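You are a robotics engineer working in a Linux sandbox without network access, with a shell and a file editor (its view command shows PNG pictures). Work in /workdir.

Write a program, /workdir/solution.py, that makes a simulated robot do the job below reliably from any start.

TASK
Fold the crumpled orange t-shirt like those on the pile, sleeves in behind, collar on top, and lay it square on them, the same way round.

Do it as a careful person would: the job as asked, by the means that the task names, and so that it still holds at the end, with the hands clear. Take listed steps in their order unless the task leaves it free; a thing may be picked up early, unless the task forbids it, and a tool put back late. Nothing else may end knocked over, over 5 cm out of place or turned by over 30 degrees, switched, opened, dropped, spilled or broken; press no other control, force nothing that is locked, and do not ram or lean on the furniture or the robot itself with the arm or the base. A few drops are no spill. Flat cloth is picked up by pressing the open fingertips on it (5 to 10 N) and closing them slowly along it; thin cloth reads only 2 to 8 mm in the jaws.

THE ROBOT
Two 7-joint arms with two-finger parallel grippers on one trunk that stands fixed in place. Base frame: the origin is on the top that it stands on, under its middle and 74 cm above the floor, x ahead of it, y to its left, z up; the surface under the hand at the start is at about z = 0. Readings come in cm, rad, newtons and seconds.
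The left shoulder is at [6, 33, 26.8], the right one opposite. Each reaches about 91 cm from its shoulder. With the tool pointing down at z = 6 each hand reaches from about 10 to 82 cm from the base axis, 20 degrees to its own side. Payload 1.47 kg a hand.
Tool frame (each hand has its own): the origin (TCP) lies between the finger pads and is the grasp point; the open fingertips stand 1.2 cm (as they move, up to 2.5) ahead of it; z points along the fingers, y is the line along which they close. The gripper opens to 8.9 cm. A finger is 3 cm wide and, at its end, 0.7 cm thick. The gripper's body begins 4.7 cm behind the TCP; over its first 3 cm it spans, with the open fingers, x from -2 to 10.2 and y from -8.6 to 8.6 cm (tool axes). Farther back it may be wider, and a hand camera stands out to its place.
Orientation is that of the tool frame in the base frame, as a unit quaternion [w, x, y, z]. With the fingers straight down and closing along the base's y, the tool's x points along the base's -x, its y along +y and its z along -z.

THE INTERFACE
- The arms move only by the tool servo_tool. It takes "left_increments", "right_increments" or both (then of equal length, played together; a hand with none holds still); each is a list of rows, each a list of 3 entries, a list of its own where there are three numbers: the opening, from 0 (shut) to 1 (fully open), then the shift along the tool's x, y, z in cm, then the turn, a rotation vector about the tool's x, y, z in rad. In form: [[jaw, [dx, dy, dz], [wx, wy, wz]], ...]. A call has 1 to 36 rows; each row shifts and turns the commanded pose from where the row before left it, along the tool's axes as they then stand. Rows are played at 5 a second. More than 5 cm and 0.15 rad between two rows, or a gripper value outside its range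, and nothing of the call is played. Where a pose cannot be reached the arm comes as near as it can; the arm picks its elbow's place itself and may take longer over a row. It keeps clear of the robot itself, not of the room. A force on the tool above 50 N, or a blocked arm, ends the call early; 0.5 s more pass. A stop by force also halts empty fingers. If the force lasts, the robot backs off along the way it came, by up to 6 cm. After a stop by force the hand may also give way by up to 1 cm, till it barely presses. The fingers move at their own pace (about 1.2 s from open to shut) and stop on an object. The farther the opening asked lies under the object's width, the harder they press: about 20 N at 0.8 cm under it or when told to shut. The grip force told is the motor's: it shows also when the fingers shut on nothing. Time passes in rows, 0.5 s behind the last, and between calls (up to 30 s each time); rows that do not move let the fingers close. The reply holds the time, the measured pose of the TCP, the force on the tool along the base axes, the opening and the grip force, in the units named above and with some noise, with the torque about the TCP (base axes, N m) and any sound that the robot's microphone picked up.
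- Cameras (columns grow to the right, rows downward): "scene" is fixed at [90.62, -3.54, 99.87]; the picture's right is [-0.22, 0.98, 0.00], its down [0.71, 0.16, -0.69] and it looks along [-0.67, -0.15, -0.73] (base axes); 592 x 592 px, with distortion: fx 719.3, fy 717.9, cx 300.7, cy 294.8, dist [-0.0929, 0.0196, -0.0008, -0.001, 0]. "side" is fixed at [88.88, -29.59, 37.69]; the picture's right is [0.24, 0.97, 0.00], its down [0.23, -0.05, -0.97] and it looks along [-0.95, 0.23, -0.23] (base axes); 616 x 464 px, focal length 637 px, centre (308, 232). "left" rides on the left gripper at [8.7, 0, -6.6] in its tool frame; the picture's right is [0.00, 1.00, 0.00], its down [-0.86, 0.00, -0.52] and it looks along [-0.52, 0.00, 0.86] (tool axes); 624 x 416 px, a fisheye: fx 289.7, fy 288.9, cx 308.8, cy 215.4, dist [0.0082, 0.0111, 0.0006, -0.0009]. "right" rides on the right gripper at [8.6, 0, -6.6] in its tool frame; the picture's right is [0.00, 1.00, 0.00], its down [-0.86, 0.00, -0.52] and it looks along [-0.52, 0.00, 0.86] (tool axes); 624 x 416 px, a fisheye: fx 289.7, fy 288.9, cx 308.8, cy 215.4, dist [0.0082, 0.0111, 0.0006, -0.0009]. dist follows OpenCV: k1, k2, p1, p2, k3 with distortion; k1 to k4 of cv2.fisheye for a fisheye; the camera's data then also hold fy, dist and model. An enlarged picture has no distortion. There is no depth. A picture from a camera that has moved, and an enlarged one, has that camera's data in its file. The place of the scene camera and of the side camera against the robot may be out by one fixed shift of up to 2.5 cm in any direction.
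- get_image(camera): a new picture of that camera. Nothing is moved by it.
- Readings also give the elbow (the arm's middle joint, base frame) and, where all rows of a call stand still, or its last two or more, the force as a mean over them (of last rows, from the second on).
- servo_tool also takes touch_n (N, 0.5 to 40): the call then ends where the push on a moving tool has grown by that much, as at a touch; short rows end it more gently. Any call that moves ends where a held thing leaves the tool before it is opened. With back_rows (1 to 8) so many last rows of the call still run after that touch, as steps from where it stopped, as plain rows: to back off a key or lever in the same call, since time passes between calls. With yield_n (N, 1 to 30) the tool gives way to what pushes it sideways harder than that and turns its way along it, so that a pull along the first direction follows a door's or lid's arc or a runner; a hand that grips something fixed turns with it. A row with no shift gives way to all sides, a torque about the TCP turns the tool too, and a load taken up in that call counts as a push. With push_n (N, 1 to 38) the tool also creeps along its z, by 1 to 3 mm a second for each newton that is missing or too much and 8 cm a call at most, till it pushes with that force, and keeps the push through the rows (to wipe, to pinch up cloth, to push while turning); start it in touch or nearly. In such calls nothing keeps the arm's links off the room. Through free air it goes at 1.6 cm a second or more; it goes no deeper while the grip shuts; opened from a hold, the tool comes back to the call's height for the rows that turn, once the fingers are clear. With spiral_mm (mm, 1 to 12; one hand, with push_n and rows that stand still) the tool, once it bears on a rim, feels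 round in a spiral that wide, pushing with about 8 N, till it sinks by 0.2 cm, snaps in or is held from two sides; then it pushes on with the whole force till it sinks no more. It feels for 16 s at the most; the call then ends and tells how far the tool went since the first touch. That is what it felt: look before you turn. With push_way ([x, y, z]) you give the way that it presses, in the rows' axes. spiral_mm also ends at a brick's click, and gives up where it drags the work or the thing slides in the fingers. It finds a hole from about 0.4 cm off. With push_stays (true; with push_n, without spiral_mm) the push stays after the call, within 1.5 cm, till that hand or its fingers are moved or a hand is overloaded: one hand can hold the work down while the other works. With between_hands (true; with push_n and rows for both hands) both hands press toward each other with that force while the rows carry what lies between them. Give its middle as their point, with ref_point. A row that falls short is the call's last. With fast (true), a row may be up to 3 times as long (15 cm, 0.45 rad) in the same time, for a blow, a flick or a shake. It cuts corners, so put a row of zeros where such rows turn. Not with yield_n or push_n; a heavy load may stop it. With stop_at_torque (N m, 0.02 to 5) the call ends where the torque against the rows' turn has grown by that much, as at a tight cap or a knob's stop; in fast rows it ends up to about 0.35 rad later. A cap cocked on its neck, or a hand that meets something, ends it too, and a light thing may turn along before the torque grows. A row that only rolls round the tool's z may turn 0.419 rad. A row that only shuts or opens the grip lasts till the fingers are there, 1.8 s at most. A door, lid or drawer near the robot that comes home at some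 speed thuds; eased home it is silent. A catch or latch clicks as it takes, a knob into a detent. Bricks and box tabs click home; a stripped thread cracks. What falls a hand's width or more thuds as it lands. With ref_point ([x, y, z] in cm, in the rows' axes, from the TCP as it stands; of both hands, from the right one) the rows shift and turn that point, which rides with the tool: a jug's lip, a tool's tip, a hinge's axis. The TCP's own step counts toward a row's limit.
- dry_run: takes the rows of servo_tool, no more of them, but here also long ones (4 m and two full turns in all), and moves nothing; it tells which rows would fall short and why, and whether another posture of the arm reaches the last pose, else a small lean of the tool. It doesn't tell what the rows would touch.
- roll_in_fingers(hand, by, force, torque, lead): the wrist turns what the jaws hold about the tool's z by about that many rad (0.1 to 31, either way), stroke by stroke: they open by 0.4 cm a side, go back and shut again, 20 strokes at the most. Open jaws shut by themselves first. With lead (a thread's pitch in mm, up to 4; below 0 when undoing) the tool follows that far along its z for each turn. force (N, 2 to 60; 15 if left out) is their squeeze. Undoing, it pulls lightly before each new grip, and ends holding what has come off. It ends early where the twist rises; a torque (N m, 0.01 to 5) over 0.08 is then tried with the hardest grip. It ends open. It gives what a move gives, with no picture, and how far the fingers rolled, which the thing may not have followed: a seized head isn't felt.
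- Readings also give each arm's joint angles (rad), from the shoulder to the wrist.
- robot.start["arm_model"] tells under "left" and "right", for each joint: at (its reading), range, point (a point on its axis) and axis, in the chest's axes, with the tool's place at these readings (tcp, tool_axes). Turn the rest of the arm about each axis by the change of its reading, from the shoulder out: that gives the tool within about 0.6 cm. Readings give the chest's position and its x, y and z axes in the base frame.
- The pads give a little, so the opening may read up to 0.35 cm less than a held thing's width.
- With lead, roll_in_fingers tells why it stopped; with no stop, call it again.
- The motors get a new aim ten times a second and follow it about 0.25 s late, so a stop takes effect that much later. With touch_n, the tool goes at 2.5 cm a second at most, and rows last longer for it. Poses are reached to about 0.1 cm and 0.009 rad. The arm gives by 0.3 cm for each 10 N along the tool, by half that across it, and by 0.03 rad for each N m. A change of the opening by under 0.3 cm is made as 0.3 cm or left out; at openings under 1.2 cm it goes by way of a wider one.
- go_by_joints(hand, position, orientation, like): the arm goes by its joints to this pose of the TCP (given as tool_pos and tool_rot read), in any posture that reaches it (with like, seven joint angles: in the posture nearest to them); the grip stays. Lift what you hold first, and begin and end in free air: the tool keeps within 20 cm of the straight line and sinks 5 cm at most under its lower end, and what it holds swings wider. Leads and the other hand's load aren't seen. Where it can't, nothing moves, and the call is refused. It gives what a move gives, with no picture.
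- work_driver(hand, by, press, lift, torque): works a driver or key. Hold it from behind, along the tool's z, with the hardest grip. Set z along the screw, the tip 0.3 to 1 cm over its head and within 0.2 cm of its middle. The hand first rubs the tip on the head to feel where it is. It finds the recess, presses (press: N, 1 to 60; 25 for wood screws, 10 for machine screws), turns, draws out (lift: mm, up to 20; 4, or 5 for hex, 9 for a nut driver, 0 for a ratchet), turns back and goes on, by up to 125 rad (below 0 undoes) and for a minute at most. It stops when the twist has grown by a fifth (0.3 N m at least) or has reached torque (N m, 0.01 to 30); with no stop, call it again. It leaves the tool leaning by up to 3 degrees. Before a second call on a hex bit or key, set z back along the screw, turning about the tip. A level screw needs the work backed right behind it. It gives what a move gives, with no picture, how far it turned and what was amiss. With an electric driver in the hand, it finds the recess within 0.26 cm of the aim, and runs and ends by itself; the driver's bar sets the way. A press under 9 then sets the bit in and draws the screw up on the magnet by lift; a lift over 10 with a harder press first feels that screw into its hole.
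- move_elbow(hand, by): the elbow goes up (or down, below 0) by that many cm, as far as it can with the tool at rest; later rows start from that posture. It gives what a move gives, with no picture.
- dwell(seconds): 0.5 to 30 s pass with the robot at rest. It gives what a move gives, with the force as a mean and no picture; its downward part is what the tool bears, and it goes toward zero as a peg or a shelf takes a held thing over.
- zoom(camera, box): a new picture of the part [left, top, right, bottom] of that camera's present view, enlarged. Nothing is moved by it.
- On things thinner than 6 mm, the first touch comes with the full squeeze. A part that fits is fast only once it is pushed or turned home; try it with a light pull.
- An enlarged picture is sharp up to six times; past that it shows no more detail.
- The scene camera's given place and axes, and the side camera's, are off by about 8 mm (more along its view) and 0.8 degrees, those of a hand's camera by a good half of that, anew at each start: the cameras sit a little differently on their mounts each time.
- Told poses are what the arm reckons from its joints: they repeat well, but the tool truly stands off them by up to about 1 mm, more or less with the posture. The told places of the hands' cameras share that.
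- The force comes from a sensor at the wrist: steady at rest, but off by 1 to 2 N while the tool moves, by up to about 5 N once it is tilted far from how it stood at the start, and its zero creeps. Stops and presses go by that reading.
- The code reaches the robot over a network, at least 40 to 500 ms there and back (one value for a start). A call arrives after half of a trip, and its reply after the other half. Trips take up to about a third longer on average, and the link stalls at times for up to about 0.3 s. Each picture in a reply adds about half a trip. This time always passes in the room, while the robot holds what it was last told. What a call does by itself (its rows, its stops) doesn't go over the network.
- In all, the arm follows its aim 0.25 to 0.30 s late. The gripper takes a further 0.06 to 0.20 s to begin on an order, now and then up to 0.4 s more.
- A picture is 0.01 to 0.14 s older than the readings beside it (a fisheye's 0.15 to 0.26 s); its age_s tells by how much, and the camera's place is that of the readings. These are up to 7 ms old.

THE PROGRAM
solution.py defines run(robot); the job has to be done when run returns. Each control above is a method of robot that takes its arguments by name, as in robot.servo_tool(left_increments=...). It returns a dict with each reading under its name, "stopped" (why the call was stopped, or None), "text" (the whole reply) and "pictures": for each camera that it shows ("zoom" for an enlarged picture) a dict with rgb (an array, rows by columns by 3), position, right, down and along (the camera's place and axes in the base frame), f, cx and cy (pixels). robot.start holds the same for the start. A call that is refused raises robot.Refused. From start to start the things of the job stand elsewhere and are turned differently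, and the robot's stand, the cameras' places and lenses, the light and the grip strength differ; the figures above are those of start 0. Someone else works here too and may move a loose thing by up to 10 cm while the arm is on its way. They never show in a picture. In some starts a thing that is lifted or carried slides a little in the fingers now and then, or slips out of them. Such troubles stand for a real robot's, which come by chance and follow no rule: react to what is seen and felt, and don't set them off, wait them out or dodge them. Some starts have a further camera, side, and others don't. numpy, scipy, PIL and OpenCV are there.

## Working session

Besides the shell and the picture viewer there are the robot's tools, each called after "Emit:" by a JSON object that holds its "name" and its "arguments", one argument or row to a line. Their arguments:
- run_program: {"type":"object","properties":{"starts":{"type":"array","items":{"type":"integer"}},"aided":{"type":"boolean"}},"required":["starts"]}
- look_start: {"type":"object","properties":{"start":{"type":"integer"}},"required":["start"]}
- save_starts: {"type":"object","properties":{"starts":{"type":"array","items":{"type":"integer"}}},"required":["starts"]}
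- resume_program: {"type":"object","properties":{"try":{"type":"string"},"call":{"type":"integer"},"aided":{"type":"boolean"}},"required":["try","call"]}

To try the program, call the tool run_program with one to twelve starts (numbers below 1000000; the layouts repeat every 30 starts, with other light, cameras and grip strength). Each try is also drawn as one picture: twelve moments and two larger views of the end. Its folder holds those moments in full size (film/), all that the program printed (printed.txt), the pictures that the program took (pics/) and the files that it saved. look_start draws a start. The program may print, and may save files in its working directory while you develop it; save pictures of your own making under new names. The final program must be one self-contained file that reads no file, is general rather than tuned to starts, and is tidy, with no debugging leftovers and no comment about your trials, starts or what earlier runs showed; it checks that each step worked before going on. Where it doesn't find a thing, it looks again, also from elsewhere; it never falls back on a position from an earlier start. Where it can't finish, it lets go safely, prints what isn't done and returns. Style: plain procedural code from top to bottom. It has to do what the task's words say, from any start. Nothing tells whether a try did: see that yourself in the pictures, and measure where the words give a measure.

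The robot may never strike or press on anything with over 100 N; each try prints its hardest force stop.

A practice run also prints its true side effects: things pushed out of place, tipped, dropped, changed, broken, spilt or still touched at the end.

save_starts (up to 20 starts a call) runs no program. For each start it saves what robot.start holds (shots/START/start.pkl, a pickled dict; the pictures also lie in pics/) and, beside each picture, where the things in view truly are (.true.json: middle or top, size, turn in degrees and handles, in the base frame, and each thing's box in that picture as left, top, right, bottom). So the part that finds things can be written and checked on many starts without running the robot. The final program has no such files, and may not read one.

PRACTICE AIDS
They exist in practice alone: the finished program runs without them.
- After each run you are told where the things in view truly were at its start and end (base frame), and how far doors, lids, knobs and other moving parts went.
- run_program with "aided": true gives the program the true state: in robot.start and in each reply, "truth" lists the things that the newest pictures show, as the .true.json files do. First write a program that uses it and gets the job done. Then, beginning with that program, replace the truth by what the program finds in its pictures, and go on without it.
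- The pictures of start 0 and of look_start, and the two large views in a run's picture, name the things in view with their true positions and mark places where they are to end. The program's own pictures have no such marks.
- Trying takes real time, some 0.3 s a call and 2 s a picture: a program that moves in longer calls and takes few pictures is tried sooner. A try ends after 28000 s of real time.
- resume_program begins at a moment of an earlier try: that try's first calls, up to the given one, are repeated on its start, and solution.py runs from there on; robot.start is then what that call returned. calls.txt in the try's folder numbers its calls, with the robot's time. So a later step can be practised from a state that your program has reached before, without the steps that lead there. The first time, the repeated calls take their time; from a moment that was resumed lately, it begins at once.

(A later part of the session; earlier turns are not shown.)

```bash
cd /workdir; cat dev/p1_motion.py
```

```text
import numpy as np
import cv2
from scipy import ndimage
from scipy.spatial import cKDTree
from scipy.spatial.transform import Rotation as Rot

# A pose is [x, y, z, yaw, lean x, lean y, jaw] in cm and degrees; x, y and z are those of the shut
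# fingertips. With no lean the fingers point straight down; the lean is the way that the wrist tips
# over. Yaw is not wrapped.
HANDS = ("left", "right")
SIDE = {"left": 1, "right": -1}
FINGERTIPS = np.array([0, 0, 2.45])  # in the tool frame, with the jaws half shut or more
FULL_OPENING = 8.9
FINGERS_DOWN = np.diag([-1.0, 1.0, -1.0])
# Balls that cover an arm which stands straight up: link, place from the shoulder, radius.
ARM_BALLS = np.array([
    (0, 0, 0, -24, 6), (0, 0, 0, -18, 4.8), (0, 0, 0, -12, 4.8), (1, 0, -1, -5, 5), (1, 0, -2, 0, 5),
    (2, 0, 8, 0, 5), (2, 0, 8, 8, 5), (2, 0, 2, 13, 5), (3, 0, 0, 19, 5), (3, 3, -4, 25, 5),
    (3, 5.2, -5, 29.3, 5), (4, 5.2, 5, 29.3, 5), (4, 2, 7, 35, 5), (4, -2.5, 7, 40, 4.5),
    (4, -2.5, 0, 42, 4.8), (5, -2.5, -1, 49, 4.6), (5, -2.5, -5, 56, 4), (5, -2.5, -6.5, 63.6, 4.2),
    (6, -2.5, 1, 63.6, 4.6), (6, -10.1, 0, 62, 4.6), (6, -10.1, 0, 68, 4.4)])
# Balls that cover a gripper, in the tool frame: place, shift along y when fully open, radius.
HAND_BALLS = np.array([
    (0, 0, -14, 0, 4.5), (0, 2.5, -9, 0, 4), (0, -2.5, -9, 0, 4), (-4.5, 0, -9, 0, 2.6), (5, 0, -10, 0, 2),
    (8.7, 0, -7.5, 0, 2.4), (0, 3, -4, 3.8, 1.8), (0, -3, -4, -3.8, 1.8), (0, 0.5, 0, 4.4, 1.5),
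    (0, -0.5, 0, -4.4, 1.5)])
RADII = np.r_[ARM_BALLS[:, 4], HAND_BALLS[:, 4]]
MAST = np.array([(0, 0, 1, 4.8), (1, 0, 9, 4), (-5, 0, 9, 3.5)] + [(-0.1 * z, 0, z, 2.5) for z in range(14, 95, 4)])
ROOM = 3.0  # cm that a route should leave to all obstacles

W = {}  # what is known at present: the robot, its last readings, the room


def learn_arms(start):
    """Works out each arm's joint axes in the posture where all joints read zero."""
    W["arm"] = {}
    for hand in HANDS:
        model = start["arm_model"][hand]
        axes = np.array(model["axis"], float)
        arm = {"axes": axes / np.linalg.norm(axes, axis=1, keepdims=True), "range": np.array(model["range"]),
               "points": np.array(model["point"]) + start["chest position"]}
        turns, shifts = link_frames(arm, -np.array(model["at"])[None])
        turns, shifts = turns[0], shifts[0]
        arm["points"] = np.einsum("kij,kj->ki", turns[:7], arm["points"]) + shifts[:7]
        arm["axes"] = np.einsum("kij,kj->ki", turns[:7], arm["axes"])
        arm["tcp"] = turns[7] @ (np.array(model["tcp"]) + start["chest position"]) + shifts[7]
        arm["tool"] = turns[7] @ np.array(model["tool_axes"]).T
        arm["tips"] = arm["tcp"] + arm["tool"] @ FINGERTIPS
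        W["arm"][hand] = arm


def link_frames(arm, q):
    """The turn and shift of every link for each row of joint angles."""
    turns, shifts = [np.tile(np.eye(3), (len(q), 1, 1))], [np.zeros((len(q), 3))]
    for k in range(7):
        cross = np.cross(np.eye(3), arm["axes"][k])
        angle = q[:, k, None, None]
        turn = np.eye(3) + np.sin(angle) * cross + (1 - np.cos(angle)) * (cross @ cross)
        shifts.append(shifts[-1] + np.einsum("nij,nj->ni", turns[-1], arm["points"][k] - turn @ arm["points"][k]))
        turns.append(turns[-1] @ turn)
    return np.stack(turns, 1), np.stack(shifts, 1)


def orientation(poses):
    poses = np.atleast_2d(poses)
    lean = np.radians(np.c_[-poses[:, 5], poses[:, 4], np.zeros(len(poses))])
    return Rot.from_rotvec(lean) * Rot.from_euler("z", poses[:, 3], degrees=True) * Rot.from_matrix(FINGERS_DOWN)


def tool_turn(hand):
    return Rot.from_quat(np.roll(W["now"][hand + "_tool_rot"], -1))


def joints(hand):
    return np.array(W["now"][hand + "_joint angles"], float)


def foot(hand):
    return W["arm"][hand]["points"][0, :2]


def pose_of(hand):
    """The measured pose, with the yaw counted on as far as the last joint is wound."""
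    turn = tool_turn(hand)
    place = W["now"][hand + "_tool_pos"] + turn.apply(FINGERTIPS)
    up = turn.apply([0, 0, -1])
    lean = up[:2] / max(np.hypot(*up[:2]), 1e-9) * np.degrees(np.arccos(np.clip(up[2], -1, 1)))
    across = Rot.from_rotvec(np.radians([lean[1], -lean[0], 0])).apply(turn.apply([0, 1, 0]))
    yaw = np.degrees(np.arctan2(-across[0], across[1]))
    reach = place[:2] + 27 * up[:2] - foot(hand)
    wound = np.degrees(np.arctan2(reach[1], reach[0]) + SIDE[hand] * joints(hand)[6]) + 180
    return np.r_[place, yaw + 360 * round((wound - yaw) / 360), lean, W["jaw"][hand]]


def follow(hand, q, paths):
    """Joint angles along each path as the servo picks them, and how far it misses each pose."""
    arm, q = W["arm"][hand], np.tile(q, (len(paths), 1))
    aims = orientation(paths.reshape(-1, 7)).as_matrix().reshape(*paths.shape[:2], 3, 3)
    turns, shifts = link_frames(arm, q)
    tips = turns[:, 7] @ arm["tips"] + shifts[:, 7]
    angles, misses = [], []
    for k in range(paths.shape[1]):
        for share in (1 / 3, 1 / 2, 1, 1):
            axes = np.einsum("nkij,kj->nki", turns[:, :7], arm["axes"])
            points = np.einsum("nkij,kj->nki", turns[:, :7], arm["points"]) + shifts[:, :7]
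            twist = Rot.from_matrix(aims[:, k] @ (turns[:, 7] @ arm["tool"]).transpose(0, 2, 1)).as_rotvec()
            error = share * np.c_[(paths[:, k, :3] - tips) / 100, twist]
            jacobian = np.concatenate([np.cross(axes, tips[:, None] - points) / 100, axes], 2)
            gram = jacobian.transpose(0, 2, 1) @ jacobian + 1e-4 * np.eye(6)
            q = q + np.clip(jacobian @ np.linalg.solve(gram, error[..., None]), -0.5, 0.5)[..., 0]
            turns, shifts = link_frames(arm, q)
            tips = turns[:, 7] @ arm["tips"] + shifts[:, 7]
        angles.append(q)
        misses.append(np.linalg.norm(paths[:, k, :3] - tips, axis=1))
    return np.stack(angles, 1), np.stack(misses, 1)


def balls(hand, q, jaw):
    """The centres of the balls that cover arm and gripper, for each row of joint angles."""
    arm = W["arm"][hand]
    turns, shifts = link_frames(arm, q)
    link = np.r_[ARM_BALLS[:, 0], np.full(len(HAND_BALLS), 7)].astype(int)
    local = HAND_BALLS[:, :3] + jaw[:, None, None] * np.outer(HAND_BALLS[:, 3], [0, 1, 0])
    rest = np.concatenate([np.tile(ARM_BALLS[:, 1:4] + arm["points"][0], (len(q), 1, 1)),
                           local @ arm["tool"].T + arm["tcp"]], 1)
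    return np.einsum("nkij,nkj->nki", turns[:, link], rest) + shifts[:, link]


def gaps(a, a_radii, b, b_radii):
    """The least gap between two sets of balls."""
    squares = (a * a).sum(-1)[..., :, None] + (b * b).sum(-1)[..., None, :] - 2 * a @ np.swapaxes(b, -1, -2)
    return (np.sqrt(np.maximum(squares, 0)) - a_radii[:, None] - b_radii).min((-1, -2))


def room_for(hand, paths):
    """The balls at each pose of each path, and the room in cm that is left there to each limit and obstacle."""
    q, miss = follow(hand, joints(hand), paths)
    c = balls(hand, q.reshape(-1, 7), paths[..., 6].ravel()).reshape(*q.shape[:2], -1, 3)
    low, high = W["arm"][hand]["range"].T
    return c, np.stack([
        5 - 5 * miss,
        75 - np.linalg.norm(c[..., 19, :] - W["arm"][hand]["points"][0], axis=-1),
        np.minimum(25 * np.minimum(q - low, high - q).min(-1), 0.3 + 8 * q[..., 5]),
        np.minimum(gaps(c[..., 16:, :], RADII[16:], c[..., :8, :], RADII[:8]) - 1.3,
                   gaps(c[..., 21:, :], RADII[21:], c[..., 8:15, :], RADII[8:15])),
        gaps(c[..., 5:, :], RADII[5:], MAST[:, :3], MAST[:, 3]),
        np.minimum(c[..., 0] - RADII - W["walls"][0], W["walls"][1] - c[..., 0] - RADII + 1).min(-1),
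        2 * (c[..., 5:-2, 2] - RADII[5:-2]).min(-1),
        gaps(c[..., 5:-2, :], RADII[5:-2], W["things"][:, :3], W["things"][:, 3]) + 2], -1)


def spread(hand, routes, counts):
    """Fills in the poses between the corners of each route, from where the hand stands."""
    corners = np.concatenate([np.tile(pose_of(hand), (len(routes), 1, 1)), routes], 1)
    return np.concatenate([a[:, None] + (b - a)[:, None] * (np.arange(1, n + 1) / n)[:, None]
                           for a, b, n in zip(corners.transpose(1, 0, 2), routes.transpose(1, 0, 2), counts)], 1)


def leg_rows(routes, step, turn):
    """How many rows each leg of the routes takes at so many cm and degrees a row."""
    counts = 1
    for hand, options in routes.items():
        legs = np.diff(np.concatenate([np.tile(pose_of(hand), (len(options), 1, 1)), options], 1), axis=1)
        need = np.maximum(np.linalg.norm(legs[..., :3], axis=-1) / step, np.linalg.norm(legs[..., 3:6], axis=-1) / turn)
        counts = np.maximum(counts, np.ceil(need.max(0)).astype(int))
    return counts


def leeway(*spans):
    """Ways in which a route may be bent: one for each entry, of each corner, that has a span."""
    spans = np.array(spans, float)
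    return np.array([np.where(np.arange(spans.size) == k, spans.ravel(), 0).reshape(spans.shape)
                     for k in np.flatnonzero(spans)]).reshape(-1, *spans.shape)


def lack(rooms):
    return np.maximum(ROOM - rooms, 0).reshape(len(rooms), -1)


def bend(routes, ways, counts):
    """Bends both hands' routes, as little as it takes, till they leave room. Gives routes, room and their cost."""
    split = len(ways["left"])
    amounts, best = np.zeros(split + len(ways["right"])), None
    for attempt in range(9):
        bent, c, rooms = {}, {}, {}
        for hand, own in zip(HANDS, (amounts[:split], amounts[split:])):
            nudges = own + 0.05 * np.eye(len(own) + 1, len(own), -1)
            bent[hand] = routes[hand] + np.tensordot(nudges, ways[hand], 1)
            c[hand], rooms[hand] = room_for(hand, spread(hand, bent[hand], counts))
        lefts = np.r_[0:split + 1, np.zeros(len(amounts) - split, int)]
        rights = np.r_[np.zeros(split + 1, int), 1:len(amounts) - split + 1]
        apart = gaps(c["left"][lefts], RADII, c["right"][rights], RADII)[..., None] - 0.5
        both = np.concatenate([rooms["left"][lefts], rooms["right"][rights], apart], -1)
        room = both[0].min()
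        cost = 2 * max(ROOM - room, 0) + 0.1 * amounts @ amounts
        if best is None or cost < best[2]:
            best = {hand: bent[hand][0] for hand in HANDS}, room, cost
            W["explain"] = "it%d bend %.1f " % (attempt, amounts @ amounts) + " ".join("%s%s %.1f@%d" % ("LR="[k // 8], "reach stretch joints self mast walls table things".split()[k % 8] if k < 16 else "", both[0, :, k].min(), np.searchsorted(np.cumsum(counts), both[0, :, k].argmin() + 1)) for k in range(17) if both[0, :, k].min() < 2.2)  #DEV
        if room > ROOM - 0.7 or not len(amounts) or room < -25 + 4 * min(attempt, 5):
            break
        lacks = lack(both)
        slopes = (lacks[1:] - lacks[0]) / 0.05
        step = np.linalg.solve(slopes @ slopes.T + 0.6 * np.eye(len(amounts)), slopes @ lacks[0] + 0.2 * amounts)
        amounts = amounts - step / max(1, np.abs(step).max() / 0.8)
    return best


def choose(options):
    """Picks and bends a route for each hand, out of its list of (route, ways to bend it, cost)."""
    routes = {hand: np.array([option[0] for option in options[hand]], float) for hand in HANDS}
    counts = leg_rows(routes, 7, 30)
    c, costs = {}, {}
    for hand in HANDS:
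        c[hand], rooms = room_for(hand, spread(hand, routes[hand], counts))
        costs[hand] = lack(rooms).max(1) + [option[2] for option in options[hand]]
    crowding = np.array([lack(gaps(each, RADII, c["right"], RADII)).max(1) for each in c["left"]])
    totals, best = np.add.outer(costs["left"], costs["right"]) + 0.7 * crowding, None
    for k in np.argsort(totals, axis=None)[:3]:
        picks = {hand: options[hand][i] for hand, i in zip(HANDS, np.unravel_index(k, totals.shape))}
        picked = {hand: np.array(picks[hand][0], float) for hand in HANDS}
        bent, room, cost = bend(picked, {hand: picks[hand][1] for hand in HANDS},
                                leg_rows({hand: picked[hand][None] for hand in HANDS}, 7, 30))
        cost += sum(picks[hand][2] for hand in HANDS)
        if best is None or cost < best["cost"]:
            best = {"routes": bent, "room": room, "cost": cost}
            best["explain"] = W["explain"]  #DEV
        if best["room"] > ROOM - 1.2:
            break
    return best


def move(routes, step=4.6, turn=8.0, rows=1, **options):
    """Plays the hands' routes together, at least `rows` rows to a leg. False if the robot stopped short.

    Where cloth slips out of a hand, that is noted and the routes are played to their end."""
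    routes = {hand: np.array(route, float).reshape(1, -1, 7) for hand, route in routes.items()}
    counts = np.maximum(leg_rows(routes, step, turn), rows)
    paths = {hand: spread(hand, route, counts)[0] for hand, route in routes.items()}
    longest = 3 if options.get("fast") else 1
    done = 0
    while done < counts.sum():
        parts, increments = {hand: path[done:done + 36] for hand, path in paths.items()}, {}
        for hand, part in parts.items():
            turns = Rot.concatenate([tool_turn(hand), orientation(part)])
            places = np.vstack([pose_of(hand)[:3], part[:, :3]]) - turns.apply(FINGERTIPS)
            shifts = turns[:-1].inv().apply(np.diff(places, axis=0))
            twists = (turns[:-1].inv() * turns[1:]).as_rotvec()
            shifts[0] *= min(1, 4.95 * longest / max(np.linalg.norm(shifts[0]), 1e-9))
            twists[0] *= min(1, 0.149 * longest / max(np.linalg.norm(twists[0]), 1e-9))
            increments[hand + "_increments"] = [[float(np.clip(jaw, 0, 1)), s.tolist(), t.tolist()]
                                                for jaw, s, t in zip(part[:, 6], shifts, twists)]
        W["now"] = W["robot"].servo_tool(**increments, **options)
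        why = W["now"]["stopped"]
        off = sum(np.linalg.norm(part[:, :3] - pose_of(hand)[:3], axis=1) for hand, part in parts.items())
        last = int(np.argmin(off)) if why else len(off) - 1
        W["jaw"].update({hand: float(part[last, 6]) for hand, part in parts.items()})
        note_reply(paths)  #DEV
        if why and "left the tool" in why:
            W["slipped"] = True
        elif why or (off[last] > 2.5 and "push_n" not in options):
            return False
        done += last + 1
    return True


def changed(pose, **parts):
    """A copy of the pose with some of xy, z, yaw, lean and jaw replaced."""
    pose = np.array(pose, float)
    for name, where in (("xy", slice(0, 2)), ("z", 2), ("yaw", 3), ("lean", slice(4, 6)), ("jaw", 6)):
        if name in parts:
            pose[where] = parts[name]
    return pose


def heading(degrees):
    return np.array([np.cos(np.radians(degrees)), np.sin(np.radians(degrees))])


def bearing(vector):
    return np.degrees(np.arctan2(vector[1], vector[0]))


def unit(vector):
    return np.asarray(vector, float) / max(np.linalg.norm(vector), 1e-9)


def normal(vector):
    return np.array([-vector[1], vector[0]])
```

```bash
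cd /workdir; cat dev/p2_view.py
```

```text
CELL = 0.25  # cm to a cell of the map of the table; rows run along x, columns along y
MAP_FROM = np.array([-25.0, -80.0])
MAP_SHAPE = (400, 640)
PLACES = MAP_FROM + CELL * np.indices(MAP_SHAPE).transpose(1, 2, 0)
HEM_WIDTH, SLEEVE_SPAN, SHIRT_LENGTH = 33.0, 51.0, 45.2  # of the shirt as it lies flat
FOLDED = (21.3, 23.6)  # about the width and length of a folded shirt
STRIP = 19.4  # between the folds of its sides; it spreads a little as it is folded further
PRINT_MARGINS = (14.5, 10.6, 7.4, 10.6)  # from the middle of its print to the collar, a side, the fold and a side
BODY_ROWS = np.arange(5.0, 20.0, 2)  # distances from the hem at which the body's sides are clear of the sleeves
# The outline of neck and shoulders, across and along the shirt from the middle between the collar's points.
NECK = np.array([(sign * across, along) for sign in (1, -1) for across, along in
                 ((1, -1.3), (3, -1), (5.8, 0), (7.5, -0.9), (9.5, -1.9), (11.5, -2.9), (13.5, -3.9))])


def take_picture(camera):
    reply = W["robot"].get_image(camera=camera)
    W["truth"] = reply.get("truth")  #DEV
    return reply["pictures"][camera]


def top_view(picture, height):
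    """A hand camera's picture as a map of the level at that height, and the cells that it shows."""
    offset = np.dstack([PLACES, np.full(MAP_SHAPE, height)]) - picture["position"]
    x, y, z = offset @ picture["right"], offset @ picture["down"], offset @ picture["along"]
    radius = np.hypot(x, y) + 1e-9
    angle = np.arctan2(radius, z)
    scale = angle * np.polyval(np.r_[picture["dist"][::-1], 1], angle ** 2) / radius
    columns, rows = picture["cx"] + picture["f"] * x * scale, picture["cy"] + picture["fy"] * y * scale
    rgb = np.ascontiguousarray(picture["rgb"])
    view = cv2.remap(rgb, columns.astype(np.float32), rows.astype(np.float32), cv2.INTER_LINEAR)
    seen = (angle < 1.04) & (rows > 1) & (rows < len(rgb) - 2) & (columns > 1) & (columns < rgb.shape[1] - 2)
    view = cv2.GaussianBlur(view.astype(np.float32), (0, 0), 0.7) + 1
    pale = seen & (view[..., 2] > 0.6 * view[..., 0]) & (PLACES[..., 0] < 48)
    bright = view[pale].sum(1) > np.median(view[pale].sum(1))
    return view / np.median(view[pale][bright], axis=0), seen


def orange(view):
    red, green, blue = view.transpose(2, 0, 1)
    return (green < 0.7 * red) & (blue < 0.6 * red) & (red > 0.15)


def depth_in(mask):
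    """How far each cell lies inside the mask, in cm; below zero outside."""
    inside, outside = (cv2.distanceTransform(m.astype(np.uint8), cv2.DIST_L2, 0) for m in (mask, ~mask))
    return CELL * np.where(mask, inside - 0.5, 0.5 - outside)


def value_at(field, places):
    cells = (np.asarray(places, float) - MAP_FROM) / CELL
    return ndimage.map_coordinates(field, np.moveaxis(cells, -1, 0), order=1, mode="nearest")


def blobs(mask, least):
    """The connected parts of a mask that cover at least so many square cm, the largest first."""
    labels, count = ndimage.label(mask)
    areas = np.bincount(labels.ravel(), minlength=count + 1)[1:] * CELL ** 2
    return [labels == k + 1 for k in np.argsort(-areas) if areas[k] >= least]


def box_of(mask, along=None):
    """Middle, direction, width and length of the smallest rectangle round a mask, and how full it is."""
    points = PLACES[mask].astype(np.float32)
    middle, (length, width), angle = cv2.minAreaRect(points)
    way = heading(angle)
    if width > length if along is None else abs(way @ along) < 0.707:
        way, width, length = normal(way), length, width
    if along is not None and way @ along < 0:
        way = -way
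    width, length = width + CELL, length + CELL
    return {"middle": np.array(middle), "along": way, "width": width, "length": length,
            "fill": len(points) * CELL ** 2 / (width * length)}


def beyond_box(box, places):
    """How far places lie outside a rectangle; below zero inside."""
    offset = places - box["middle"]
    return np.maximum(np.abs(offset @ box["along"]) - box["length"] / 2,
                      np.abs(offset @ normal(box["along"])) - box["width"] / 2)


def find_table_end(views):
    """Where the table ends ahead, and whether a board stands there rather than the grey floor lying beyond."""
    x, middle = PLACES[:, 0, 0], np.abs(PLACES[0, :, 1]) < 24
    bare = np.hstack([np.where((view[..., 1:2] < 0.58 * view[..., :1]), 1.0, view)[:, middle] for view, _ in views])
    profile = np.log(np.median(bare, axis=1))
    steps = np.abs(ndimage.gaussian_filter1d(profile, 2, axis=0, order=1)).sum(1) * ((x > 40) & (x < 71))
    end = np.argmax(steps > 0.6 * steps.max())
    end += np.argmax(steps[end:end + 8])
    red, _, blue = np.median(profile[end + 4:end + 16], axis=0)
    return x[end], red - blue > 0.3


def find_print(view, seen, near=None):
    """The rectangle of a whole white print that lies on orange cloth, or None."""
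    cloth = orange(view) & seen
    holes = ndimage.binary_fill_holes(cloth) & ~cloth
    for hole in blobs(holes, 60):
        box = box_of(hole)
        if box["fill"] > 0.82 and box["length"] < 14 and (near is None or np.linalg.norm(box["middle"] - near) < 14):
            return box
    return None


def find_clutter(views):
    """Places round the rims of dark things, such as a basket, that stand on the table near the work."""
    dark = np.all([(view.max(2) < 0.62) & ~ndimage.binary_fill_holes(orange(view)) & seen for view, seen in views], 0)
    dark &= (PLACES[..., 0] > 12) & (PLACES[..., 0] < min(W["end"] - 2, 50)) & (np.abs(PLACES[..., 1]) < 44)
    places = [np.zeros((0, 2))]
    for part in blobs(ndimage.binary_opening(dark, iterations=3), 60):
        low, high = PLACES[part].min(0) + 3, PLACES[part].max(0) - 3
        grid = np.mgrid[low[0]:high[0]:6j, low[1]:high[1]:3j]
        places.append(grid.reshape(2, -1).T)
    return np.vstack(places)


def find_cloth(views):
    """The shirt's silhouette from both hands' views, with its outline and how much of the print shows."""
    fields, weights, holes = [], [], []
    for view, seen in views:
        cloth = orange(view) & seen & (PLACES[..., 0] < W["end"] + (-0.5 if W["board"] else 3))
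        cloth = ndimage.binary_opening(cloth & (beyond_box(W["pile"], PLACES) > 0.6), iterations=1)
        holes.append(ndimage.binary_fill_holes(cloth) & ~cloth & (view[..., 2] > 0.55 * view[..., 0]))
        fields.append(np.clip(depth_in(ndimage.binary_fill_holes(cloth)), -4, 4))
        weights.append(np.clip(depth_in(seen), 0.001, 2))
    field = np.average(fields, axis=0, weights=weights)
    parts = blobs((field > 0) & (beyond_box(W["pile"], PLACES) > 0.6), 60)
    clear = [(part & (beyond_box(W["pile"], PLACES) > 6) & (np.abs(PLACES[..., 1]) < 42)).sum() for part in parts]
    if not parts or max(clear) * CELL ** 2 < 40:
        return None
    mask = ndimage.binary_fill_holes(parts[int(np.argmax(clear))])
    contour = max(cv2.findContours(mask.astype(np.uint8), cv2.RETR_EXTERNAL, cv2.CHAIN_APPROX_NONE)[0], key=len)
    outline = ndimage.gaussian_filter1d(MAP_FROM + CELL * contour[:, 0, ::-1], 1.5, axis=0, mode="wrap")
    normals = np.roll(outline, -3, 0) - np.roll(outline, 3, 0)
    normals = np.c_[normals[:, 1], -normals[:, 0]] / (np.linalg.norm(normals, axis=1, keepdims=True) + 1e-9)
    normals *= np.sign(np.sum((outline - outline.mean(0)) * normals))
    known = depth_in(views[0][1] | views[1][1])
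    real = (value_at(known, outline) > 0.8) & (outline[:, 0] < W["end"] - 0.8)
    return {"mask": mask, "depth": depth_in(mask), "area": mask.sum() * CELL ** 2, "middle": PLACES[mask].mean(0),
            "outline": (outline + 0.5 * CELL * normals)[real],
            "print": min((hole & mask).sum() for hole in holes) * CELL ** 2}


def find_corners(cloth):
    """The silhouette's jutting corners: place, the way into the cloth, and the share of a disc that cloth fills."""
    inside = PLACES[cloth["mask"]][::3]
    tree, corners = cKDTree(inside), []
    shares = 3 * CELL ** 2 * tree.query_ball_point(cloth["outline"], 4.5, return_length=True) / (np.pi * 4.5 ** 2)
    for k in np.argsort(shares):
        tip = cloth["outline"][k]
        if shares[k] < 0.43 and all(np.linalg.norm(tip - other[0]) > 5 for other in corners):
            corners.append((tip, unit(inside[tree.query_ball_point(tip, 4.5)].mean(0) - tip), shares[k]))
    return corners


def edge_along(depth, start, way):
    """How far a silhouette reaches from a place inside it along a direction."""
    steps = np.arange(0, 60, 0.1)
    return steps[np.argmax(value_at(depth, start + steps[:, None] * way) < 0)]


def way_into(cloth, a, b):
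    """The direction square to the line from a to b in which most of the cloth lies."""
    way = normal(unit(a - b))
    return way if (cloth["middle"] - a) @ way > 0 else -way


def find_hems(cloth, corners):
    """Straight edges between two square corners with straight sides, as (misfit, a, b); the likeliest hem comes first."""
    hems, rows, steps = [], np.arange(3, 16), np.arange(20)
    for k, (a, _, a_share) in enumerate(corners):
        for b, _, b_share in corners[:k]:
            width, along = np.linalg.norm(a - b), way_into(cloth, a, b)
            if cloth["area"] < 780 or not 24 < width < 38 or max(a_share, b_share) > 0.4:
                continue
            edge = value_at(cloth["depth"], np.linspace(a, b, len(steps)))
            dent = np.abs(edge - np.polyval(np.polyfit(steps, edge, 2), steps))[2:-2].max()
            sides = value_at(cloth["depth"], np.array([a, b]) + rows[:, None, None] * along)
            slopes, offsets = np.polyfit(rows, sides, 1)
            crook = np.abs(sides - np.outer(rows, slopes) - offsets).mean()
            hems.append((0.7 * np.abs(edge).mean() + 0.8 * dent + 4 * crook + 3 * abs(slopes.sum())
                         + abs(slopes[0] - slopes[1]) + abs(width - HEM_WIDTH) / 8, a, b))
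    log("  hems", [(round(m, 1), a.round().tolist(), b.round().tolist()) for m, a, b in sorted(hems, key=lambda hem: hem[0])[:2]], "corners", [(t.round().tolist(), round(float(s), 2)) for t, _, s in corners])  #DEV
    return sorted((hem for hem in hems if hem[0] < 3.15), key=lambda hem: hem[0])


def side_edges(cloth, shirt, sign, rows):
    """How far the cloth reaches to one side of the shirt's middle line, at some distances from its hem."""
    across = sign * normal(shirt["along"])
    return np.array([edge_along(cloth["depth"], shirt["hem"] + row * shirt["along"], across) for row in rows])


def extent(cloth, origin, way):
    return ((PLACES[cloth["mask"]] - origin) @ way).max()


def find_neck(cloth, shirt):
    """Where the outline of neck and shoulders fits best at the far end of the shirt, and its misfit there."""
    frame, fits = np.array([normal(shirt["along"]), shirt["along"]]), []
    places = shirt["hem"] + np.mgrid[-4:4.1:0.25, 38:49:0.25].reshape(2, -1).T @ frame
    for turn in range(-9, 10, 3):
        way = heading(bearing(shirt["along"]) + turn)
        outlines = places[:, None] + NECK @ np.array([normal(way), way])
        misfits = np.minimum(np.abs(value_at(cloth["depth"], outlines)), 1.2).mean(1) + 0.005 * abs(turn)
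        fits.append((places[np.argmin(misfits)], misfits.min()))
    return min(fits, key=lambda fit: fit[1])


def measure_flat(cloth, a, b):
    """The middle line and size of a shirt that lies flat with its hem from a to b; None if it doesn't lie so."""
    shirt = {"hem": (a + b) / 2, "along": way_into(cloth, a, b)}
    for _ in range(2):
        left, right = (side_edges(cloth, shirt, sign, BODY_ROWS) for sign in (1, -1))
        slope, offset = np.polyfit(BODY_ROWS, (left - right) / 2, 1)
        across = normal(shirt["along"])
        shirt = {"hem": shirt["hem"] + offset * across, "along": unit(shirt["along"] + slope * across)}
    neck, misfit = find_neck(cloth, shirt)
    if misfit < 0.42:
        waist = shirt["hem"] + 10 * shirt["along"]
        shirt = {"hem": waist - 10 * unit(neck - waist), "along": unit(neck - waist)}
    length = extent(cloth, shirt["hem"], shirt["along"])
    body = np.array([side_edges(cloth, shirt, sign, BODY_ROWS) for sign in (1, -1)])
    shoulders = [side_edges(cloth, shirt, sign, [length - 7])[0] for sign in (1, -1)]
    sleeves = [extent(cloth, shirt["hem"], sign * normal(shirt["along"])) for sign in (1, -1)]
    overhangs = extent(cloth, 0, (1, 0)) > W["end"] + 0.5
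    log("  flat? area %d length %.1f neck %.2f %s sleeves %s shoulders %s body %s" % (cloth["area"], length, misfit, neck.round(1), np.round(sleeves, 1), np.round(shoulders, 1), body.round(1).tolist()))  #DEV
    if (cloth["area"] < 1340 or not 40 < length < 49 or misfit > (0.7 if overhangs else 0.5) or min(shoulders) < 14
            or min(sleeves) < 18.3 or np.median(body.sum(0)) < 32 or np.abs(body - 16.8).max() > 2.4):
        return None
    return dict(shirt, length=length, half=np.median(body))


def measure_pile(pictures, near):
    """The pile's rectangle, with `along` toward the collar, its top and its print, from two pictures; or None."""
    marks = [find_print(*top_view(picture, 3), near) for picture in pictures]
    if None in marks:
        return None
    rays = [(picture["position"][:2] - mark["middle"]) / (picture["position"][2] - 3)
            for picture, mark in zip(pictures, marks)]
    rise = (marks[0]["middle"] - marks[1]["middle"]) @ (rays[1] - rays[0]) / np.sum((rays[1] - rays[0]) ** 2)
    mark = (marks[0]["middle"] + marks[1]["middle"] + rise * (rays[0] + rays[1])) / 2
    solid = np.all([ndimage.binary_fill_holes(orange(top_view(picture, 0.82 * (3 + rise))[0])) for picture in pictures], 0)
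    ways = [heading(bearing(marks[0]["along"]) + turn) for turn in (0, 90, 180, 270)]
    reaches = np.array([edge_along(depth_in(solid), mark, way) for way in ways])
    misfits = [np.minimum(np.abs(np.roll(reaches, -k) - PRINT_MARGINS), 4).sum() for k in range(4)]
    along = ways[int(np.argmin(misfits))]
    rough = {"middle": mark + 4.1 * along, "along": along, "width": FOLDED[0], "length": FOLDED[1]}
    parts = blobs(solid & (beyond_box(rough, PLACES) < 4), 300)
    if min(misfits) > 9 or not parts:
        return None
    return dict(box_of(parts[0], along), mask=parts[0], top=3 + rise, mark=mark, rough=rough)
```

```bash
cd /workdir; cat dev/p3_hands.py
```

```text
LOOK = {"left": np.array([36, 15, 43.5, 0, 16, 0, 1.0]), "right": np.array([36, -15, 43.5, 360, 16, 0, 1.0])}
PARK = {"left": np.array([36, 42, 34, 20, 0, 0, 1.0]), "right": np.array([36, -42, 34, 340, 0, 0, 1.0])}
LOOK_POSTURE = [0.45, -0.1, 0, 1.45, 0.1, 2.0, -2.66]
LEAN_CHANGES = np.mgrid[-50:51:5, -50:51:5].reshape(2, -1).T
# How far the entries of a route's corner may be changed to make room.
FIXED, LEANING, FREE = (0,) * 7, (0, 0, 0, 0, 15, 15, 0), (8, 8, 4, 50, 25, 25, 0)


def upward(leans):
    """The direction from the fingertips to the wrist."""
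    angles = np.radians(np.linalg.norm(leans, axis=-1, keepdims=True))
    return np.concatenate([np.radians(leans) * np.sinc(angles / np.pi), np.cos(angles)], -1)


def easy_lean(hand, tips, lean):
    """The lean nearest to the wanted one that keeps the wrist within reach and off foot, mast and board."""
    leans = np.asarray(lean, float) + LEAN_CHANGES
    wrists = tips + 28.5 * upward(leans)
    reach = wrists - W["arm"][hand]["points"][0]
    strains = [25 - np.hypot(reach[:, 0], reach[:, 1]), np.linalg.norm(reach, axis=1) - 67,
               13 - np.hypot(wrists[:, 0] + 3, wrists[:, 1]), wrists[:, 0] + 10 - W["walls"][1],
               np.linalg.norm(leans, axis=1) - 55]
    return leans[np.argmin(np.linalg.norm(LEAN_CHANGES, axis=1) + 20 * np.maximum(strains, 0).sum(0))]


def raised(pose, by):
    return changed(pose, z=pose[2] + by)


def grip_at(edge, inward, opening, height=0.0, margin=0.5):
    """A pinch across an edge: the outer finger comes down just inside it, the inner one stays put in closing."""
    return {"start": edge + (margin + opening / 2) * inward, "end": edge + (margin + opening) * inward,
            "way": inward, "opening": opening, "height": height, "tilt": np.zeros(2)}


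def scoop_at(edge, inward, opening, height, slant):
    """A grip on the edge of a stack of layers: the inner finger comes down on it, the outer one on the table."""
    grip = grip_at(edge, inward, opening, height, P["scoop margin"] - abs(slant) / 40)
    grip = swivelled(dict(grip, end=grip["end"] - 0.6 * inward), slant)
    return dict(grip, tilt=-min(10 + 15 * height, 24) * grip["way"])


def grip_round(place, way, opening):
    """A pinch that closes evenly on a place."""
    return {"start": place, "end": place, "way": way, "opening": opening, "height": 0.3, "tilt": np.zeros(2)}


def swivelled(grip, angle):
    """The same pinch with its closing direction turned."""
    way = heading(bearing(grip["way"]) + angle)
    return dict(grip, way=way, end=grip["start"] + np.linalg.norm(grip["end"] - grip["start"]) * way)


def station_poses(hand, stations, yaw):
    """Poses with shut jaws for stations [x, y, z, turn from the yaw, wanted lean x, lean y]."""
    return [np.r_[s[:3], yaw + s[3], easy_lean(hand, s[:3], s[4:]), 0] for s in np.array(stations, float)]


def grip_routes(hand, grip, stations):
    """Ways to come down on a grip, shut the jaws and take the cloth through the stations."""
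    carried, options = np.array(station_poses(hand, stations, 0)), []
    for yaw in (bearing(grip["way"]) - 90) % 180 + np.array([-180, 0, 180, 360]):
        if abs(yaw - bearing(grip["start"] - foot(hand)) - 180) > 200:
            continue
        tilt = np.zeros((2, 4 + len(carried), 7))
        tilt[0, 1:4, 4:6], tilt[1, 4:, 3] = 10 * heading(yaw), carried[:, 3] / 20
        ways = np.concatenate([leeway(FREE, LEANING, FIXED, FIXED, *[LEANING] * len(carried)), tilt])
        lean = easy_lean(hand, np.r_[grip["start"], 0], grip["tilt"]) @ heading(yaw) * heading(yaw)
        down = np.r_[grip["start"], grip["height"] + 0.8, yaw, lean, grip["opening"] / FULL_OPENING]
        over, shut = raised(down, 9), changed(down, xy=grip["end"], lean=lean + grip["tilt"], jaw=0)
        between = (pose_of(hand) + over) / 2
        for cost, via in ((0, between), (0.1, changed(between, xy=(36, 22 * SIDE[hand]), z=32, yaw=yaw, lean=0))):
            options.append((np.vstack([via, over, down, shut, carried + [0, 0, 0, yaw, 0, 0, 0]]), ways,
                            cost + lean @ lean / 600))
    return options


def aside_routes(hand, count):
    """Ways for a hand that has nothing to do: staying where it is, or going out of the way."""
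    return [([pose] * count, leeway(*[FIXED] * count), cost) for pose, cost in ((pose_of(hand), 0), (PARK[hand], 0.1))]


def plan(grips, stations, cost=0.0):
    """The best routes for the hands that have a grip; a hand with none keeps out of the way."""
    count = 4 + len(next(iter(stations.values())))
    chosen = choose({hand: grip_routes(hand, grips[hand], stations[hand]) if hand in grips
                     else aside_routes(hand, count) for hand in HANDS})
    log("  plan %s room %.1f cost %.1f" % (list(grips), chosen["room"], chosen["cost"] + cost), chosen["explain"], "tilts", [int(np.hypot(*chosen["routes"][h][2, 4:6])) for h in grips])  #DEV
    return dict(chosen, grips=grips, cost=chosen["cost"] + cost)


def best_plan(tries):
    """The cheapest plan that leaves room, out of tries (cost, grips, stations), or None. Missed grips cost extra."""
    best = None
    tries = [(cost + 3 * sum(hand in grips and np.linalg.norm(grips[hand]["start"] - place) < 3
                             for hand, place in W["missed"]), grips, stations) for cost, grips, stations in tries]
    for cost, grips, stations in sorted(tries, key=lambda each: each[0])[:20]:
        if best and best["cost"] < cost + 1.5:
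            break
        chosen = plan(grips, stations, cost)
        if chosen["room"] > 0.3 and (best is None or chosen["cost"] < best["cost"]):
            best = chosen
    return best


def plan_on(stations):
    """Routes that take the hands, as they stand, through further stations."""
    chosen = choose({hand: [(station_poses(hand, stations[hand], pose_of(hand)[3]),
                             leeway(*[LEANING] * len(stations[hand])), 0)] for hand in HANDS})
    log("  plan on %.1f" % chosen["room"], chosen["explain"])  #DEV
    return chosen


def holding(hand):
    return W["jaw"][hand] < 0.05 and W["now"][hand + "_finger_gap"] > 0.13


def come_down(routes, hands):
    """Sets the open fingertips just over the cloth. False if they don't get there."""
    corner = {hand: 1.5 * np.sin(np.radians(np.hypot(*routes[hand][2, 4:6]))) for hand in hands}
    return (move({hand: routes[hand][:2] for hand in HANDS}, step=9, turn=16, fast=True) and
            move({hand: [raised(routes[hand][2], corner[hand] + by) for by in (1.5, 0)] for hand in hands}, step=4))


def closing_poses(hand, route):
    """Poses that close the jaws along the cloth from where they press on it."""
    down = pose_of(hand)
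    shares = np.linspace(0, 1 - 1.4 / FULL_OPENING / route[2][6], P["closing"] + 1)[1:]
    shift = np.r_[(route[3] - route[2])[:2], 0, 0, 0, 0, -down[6]]
    return [down + share * shift + [0.01 * k, 0, 0, 0, 0, 0, 0] for k, share in enumerate(np.r_[shares, 1, 1, 1], 1)]


def scooping_poses(hand, grip):
    """Poses that keep the inner finger on a stack of layers while the outer one gathers them from the table up."""
    down, poses = pose_of(hand), []
    stack = max(down[2] - 1.5 * np.sin(np.radians(np.hypot(*down[4:6]))) - P["floor"], 0)
    for opening in np.r_[np.linspace(grip["opening"], 1.6, 5), 0, 0, 0]:
        span = max(opening, 1.2)
        tilt = np.arcsin(min(stack / (span + 0.7), 0.42))
        inward = (grip["opening"] - span * np.cos(tilt)) / 2
        poses.append(np.r_[down[:2] + inward * grip["way"], down[2] - span / 2 * np.sin(tilt), down[3],
                           down[4:6] - np.degrees(tilt) * grip["way"], opening / FULL_OPENING])
    return poses


def pinch(chosen):
    """Presses the open fingertips on the cloth and closes them along it. True if all the hands have cloth."""
    routes, hands = chosen["routes"], list(chosen["grips"])
    W["slipped"], stacked = False, chosen["grips"][hands[0]]["tilt"].any()
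    if come_down(routes, hands):
        move({hand: pose_of(hand) for hand in hands}, rows=7 if stacked or routes[hands[0]][2, 2] > 3 else 3, push_n=7)
        if stacked:
            move({hand: scooping_poses(hand, chosen["grips"][hand]) for hand in hands})
        else:
            move({hand: closing_poses(hand, routes[hand]) for hand in hands}, push_n=7)
    empty = [(hand, chosen["grips"][hand]["start"]) for hand in hands if not holding(hand)]
    W["missed"] = W["missed"] + empty if empty else []
    return not empty


def carry(chosen, first=0, last=None, **pace):
    """Takes the cloth through some of the plan's stations, with the leans set anew for the arms' present postures."""
    ahead = {hand: route[4 + first:] for hand, route in chosen["routes"].items()}
    anew = choose({hand: [(route, leeway(*[LEANING if hand in chosen["grips"] else FIXED] * len(route)), 0)]
                   for hand, route in ahead.items()})
    log("  plan carry %.1f" % anew["room"], anew["explain"])  #DEV
    for hand in HANDS:
        ahead[hand][:] = anew["routes"][hand]
    return move({hand: chosen["routes"][hand][4:][first:last] for hand in chosen["grips"]}, **pace)


def let_go(wipes, rise=0.0):
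    """Opens the jaws of some hands and lifts them off the cloth, each stroking its edge flat along a vector."""
    options, steps = {}, ((0.2, 0), (0.45, 0), (0.7, 0.1), (0.9, 0.5), (1, 1.8), (1, 4.5), (1, 8))
    for hand in HANDS:
        here = changed(pose_of(hand), jaw=max(W["jaw"][hand], P["release"]))
        route = [here + np.r_[share * np.asarray(wipes.get(hand, (0, 0))), up + min(2 * share, 1) * rise, 0, 0, 0, 0]
                 for share, up in steps]
        ways = np.zeros((4, len(steps), 7))
        ways[0, :, 0] = ways[1, :, 1] = [0, 0, 0, 0.3, 1, 2, 3]
        ways[2, :, 4] = ways[3, :, 5] = [0, 1, 2, 4, 7, 10, 15]
        options[hand] = [(route, ways, 0)] if hand in wipes else aside_routes(hand, len(steps))[:1]
    chosen = choose(options)
    log("  plan release %.1f" % chosen["room"], chosen["explain"])  #DEV
    move({hand: chosen["routes"][hand] for hand in wipes})


def go_look():
    """Brings both hands to where their cameras overlook the table."""
    for _ in range(3):
        options = {}
        for hand in HANDS:
            here, goal, side = pose_of(hand), LOOK[hand], SIDE[hand]
            middle = (here + goal) / 2
            firsts = [changed((3 * here + goal) / 4, z=max(here[2], 18)), changed(here, xy=(36, 20 * side), z=24, lean=0),
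                      changed(here, xy=(30, 52 * side), z=26, lean=0)]
            seconds = [middle, changed(middle, xy=(36, 20 * side), z=32), changed(goal, xy=(36, 35 * side), z=30)]
            options[hand] = [([a, b, goal], leeway(FREE, FREE, FIXED), 0.1 * (i + j))
                             for i, a in enumerate(firsts) for j, b in enumerate(seconds)]
        chosen = choose(options)
        log("  back %.1f" % chosen["room"], chosen["explain"])  #DEV
        legs = 3 if chosen["room"] > 0 else 1
        if move({hand: chosen["routes"][hand][:legs] for hand in HANDS}, step=9, turn=18, fast=True) and legs == 3:
            break
    for hand in HANDS:
        if abs(joints(hand)[2]) > 0.25 or np.linalg.norm(pose_of(hand) - LOOK[hand]) > 6:
            turn = orientation(LOOK[hand])[0]
            try:
                W["now"] = W["robot"].go_by_joints(
                    hand=hand, position=(LOOK[hand][:3] - turn.apply(FINGERTIPS)).tolist(),
                    orientation=np.roll(turn.as_quat(), 1).tolist(), like=LOOK_POSTURE)
            except W["robot"].Refused:
                pass


def look():
    go_look()
    return [take_picture(hand) for hand in HANDS]


def look_at_pile(near):
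    """Takes two pictures from above a place and measures the pile there; None if there is none."""
    hand, other = HANDS if near[1] > 0 else HANDS[::-1]
    options = []
    for yaw in range(-60, 421, 30):
        way = heading(yaw)
        a, b = (np.r_[near + 6 * way + k * normal(way), 37, yaw, 16 * way, 1] for k in (6, -6))
        via = changed((pose_of(hand) + a) / 2, xy=(36, 0.8 * near[1]))
        options.append(([via, a, b], leeway(FREE, FIXED, FIXED), abs(yaw - pose_of(hand)[3]) / 200))
    chosen = choose({hand: options, other: aside_routes(other, 3)})
    log("  pile look %.1f" % chosen["room"], chosen["explain"], chosen["routes"][hand][1].round())  #DEV
    pictures = []
    for legs in (slice(0, 2), slice(2, 3)):
        routes = {each: chosen["routes"][each][legs] for each in HANDS}
        if chosen["room"] < 0 or not move(routes, step=9, turn=18, fast=True):
            return None
        W["now"] = W["robot"].dwell(seconds=0.5)
        pictures.append(take_picture(hand))
    pile = measure_pile(pictures, near)
    log("pile", pile and {k: np.round(v, 2).tolist() for k, v in pile.items() if k not in ("rough", "mask")})  #DEV
    keep("pile", show(top_view(pictures[0], pile["top"] if pile else 4)[0], near))  #DEV
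    return pile
```

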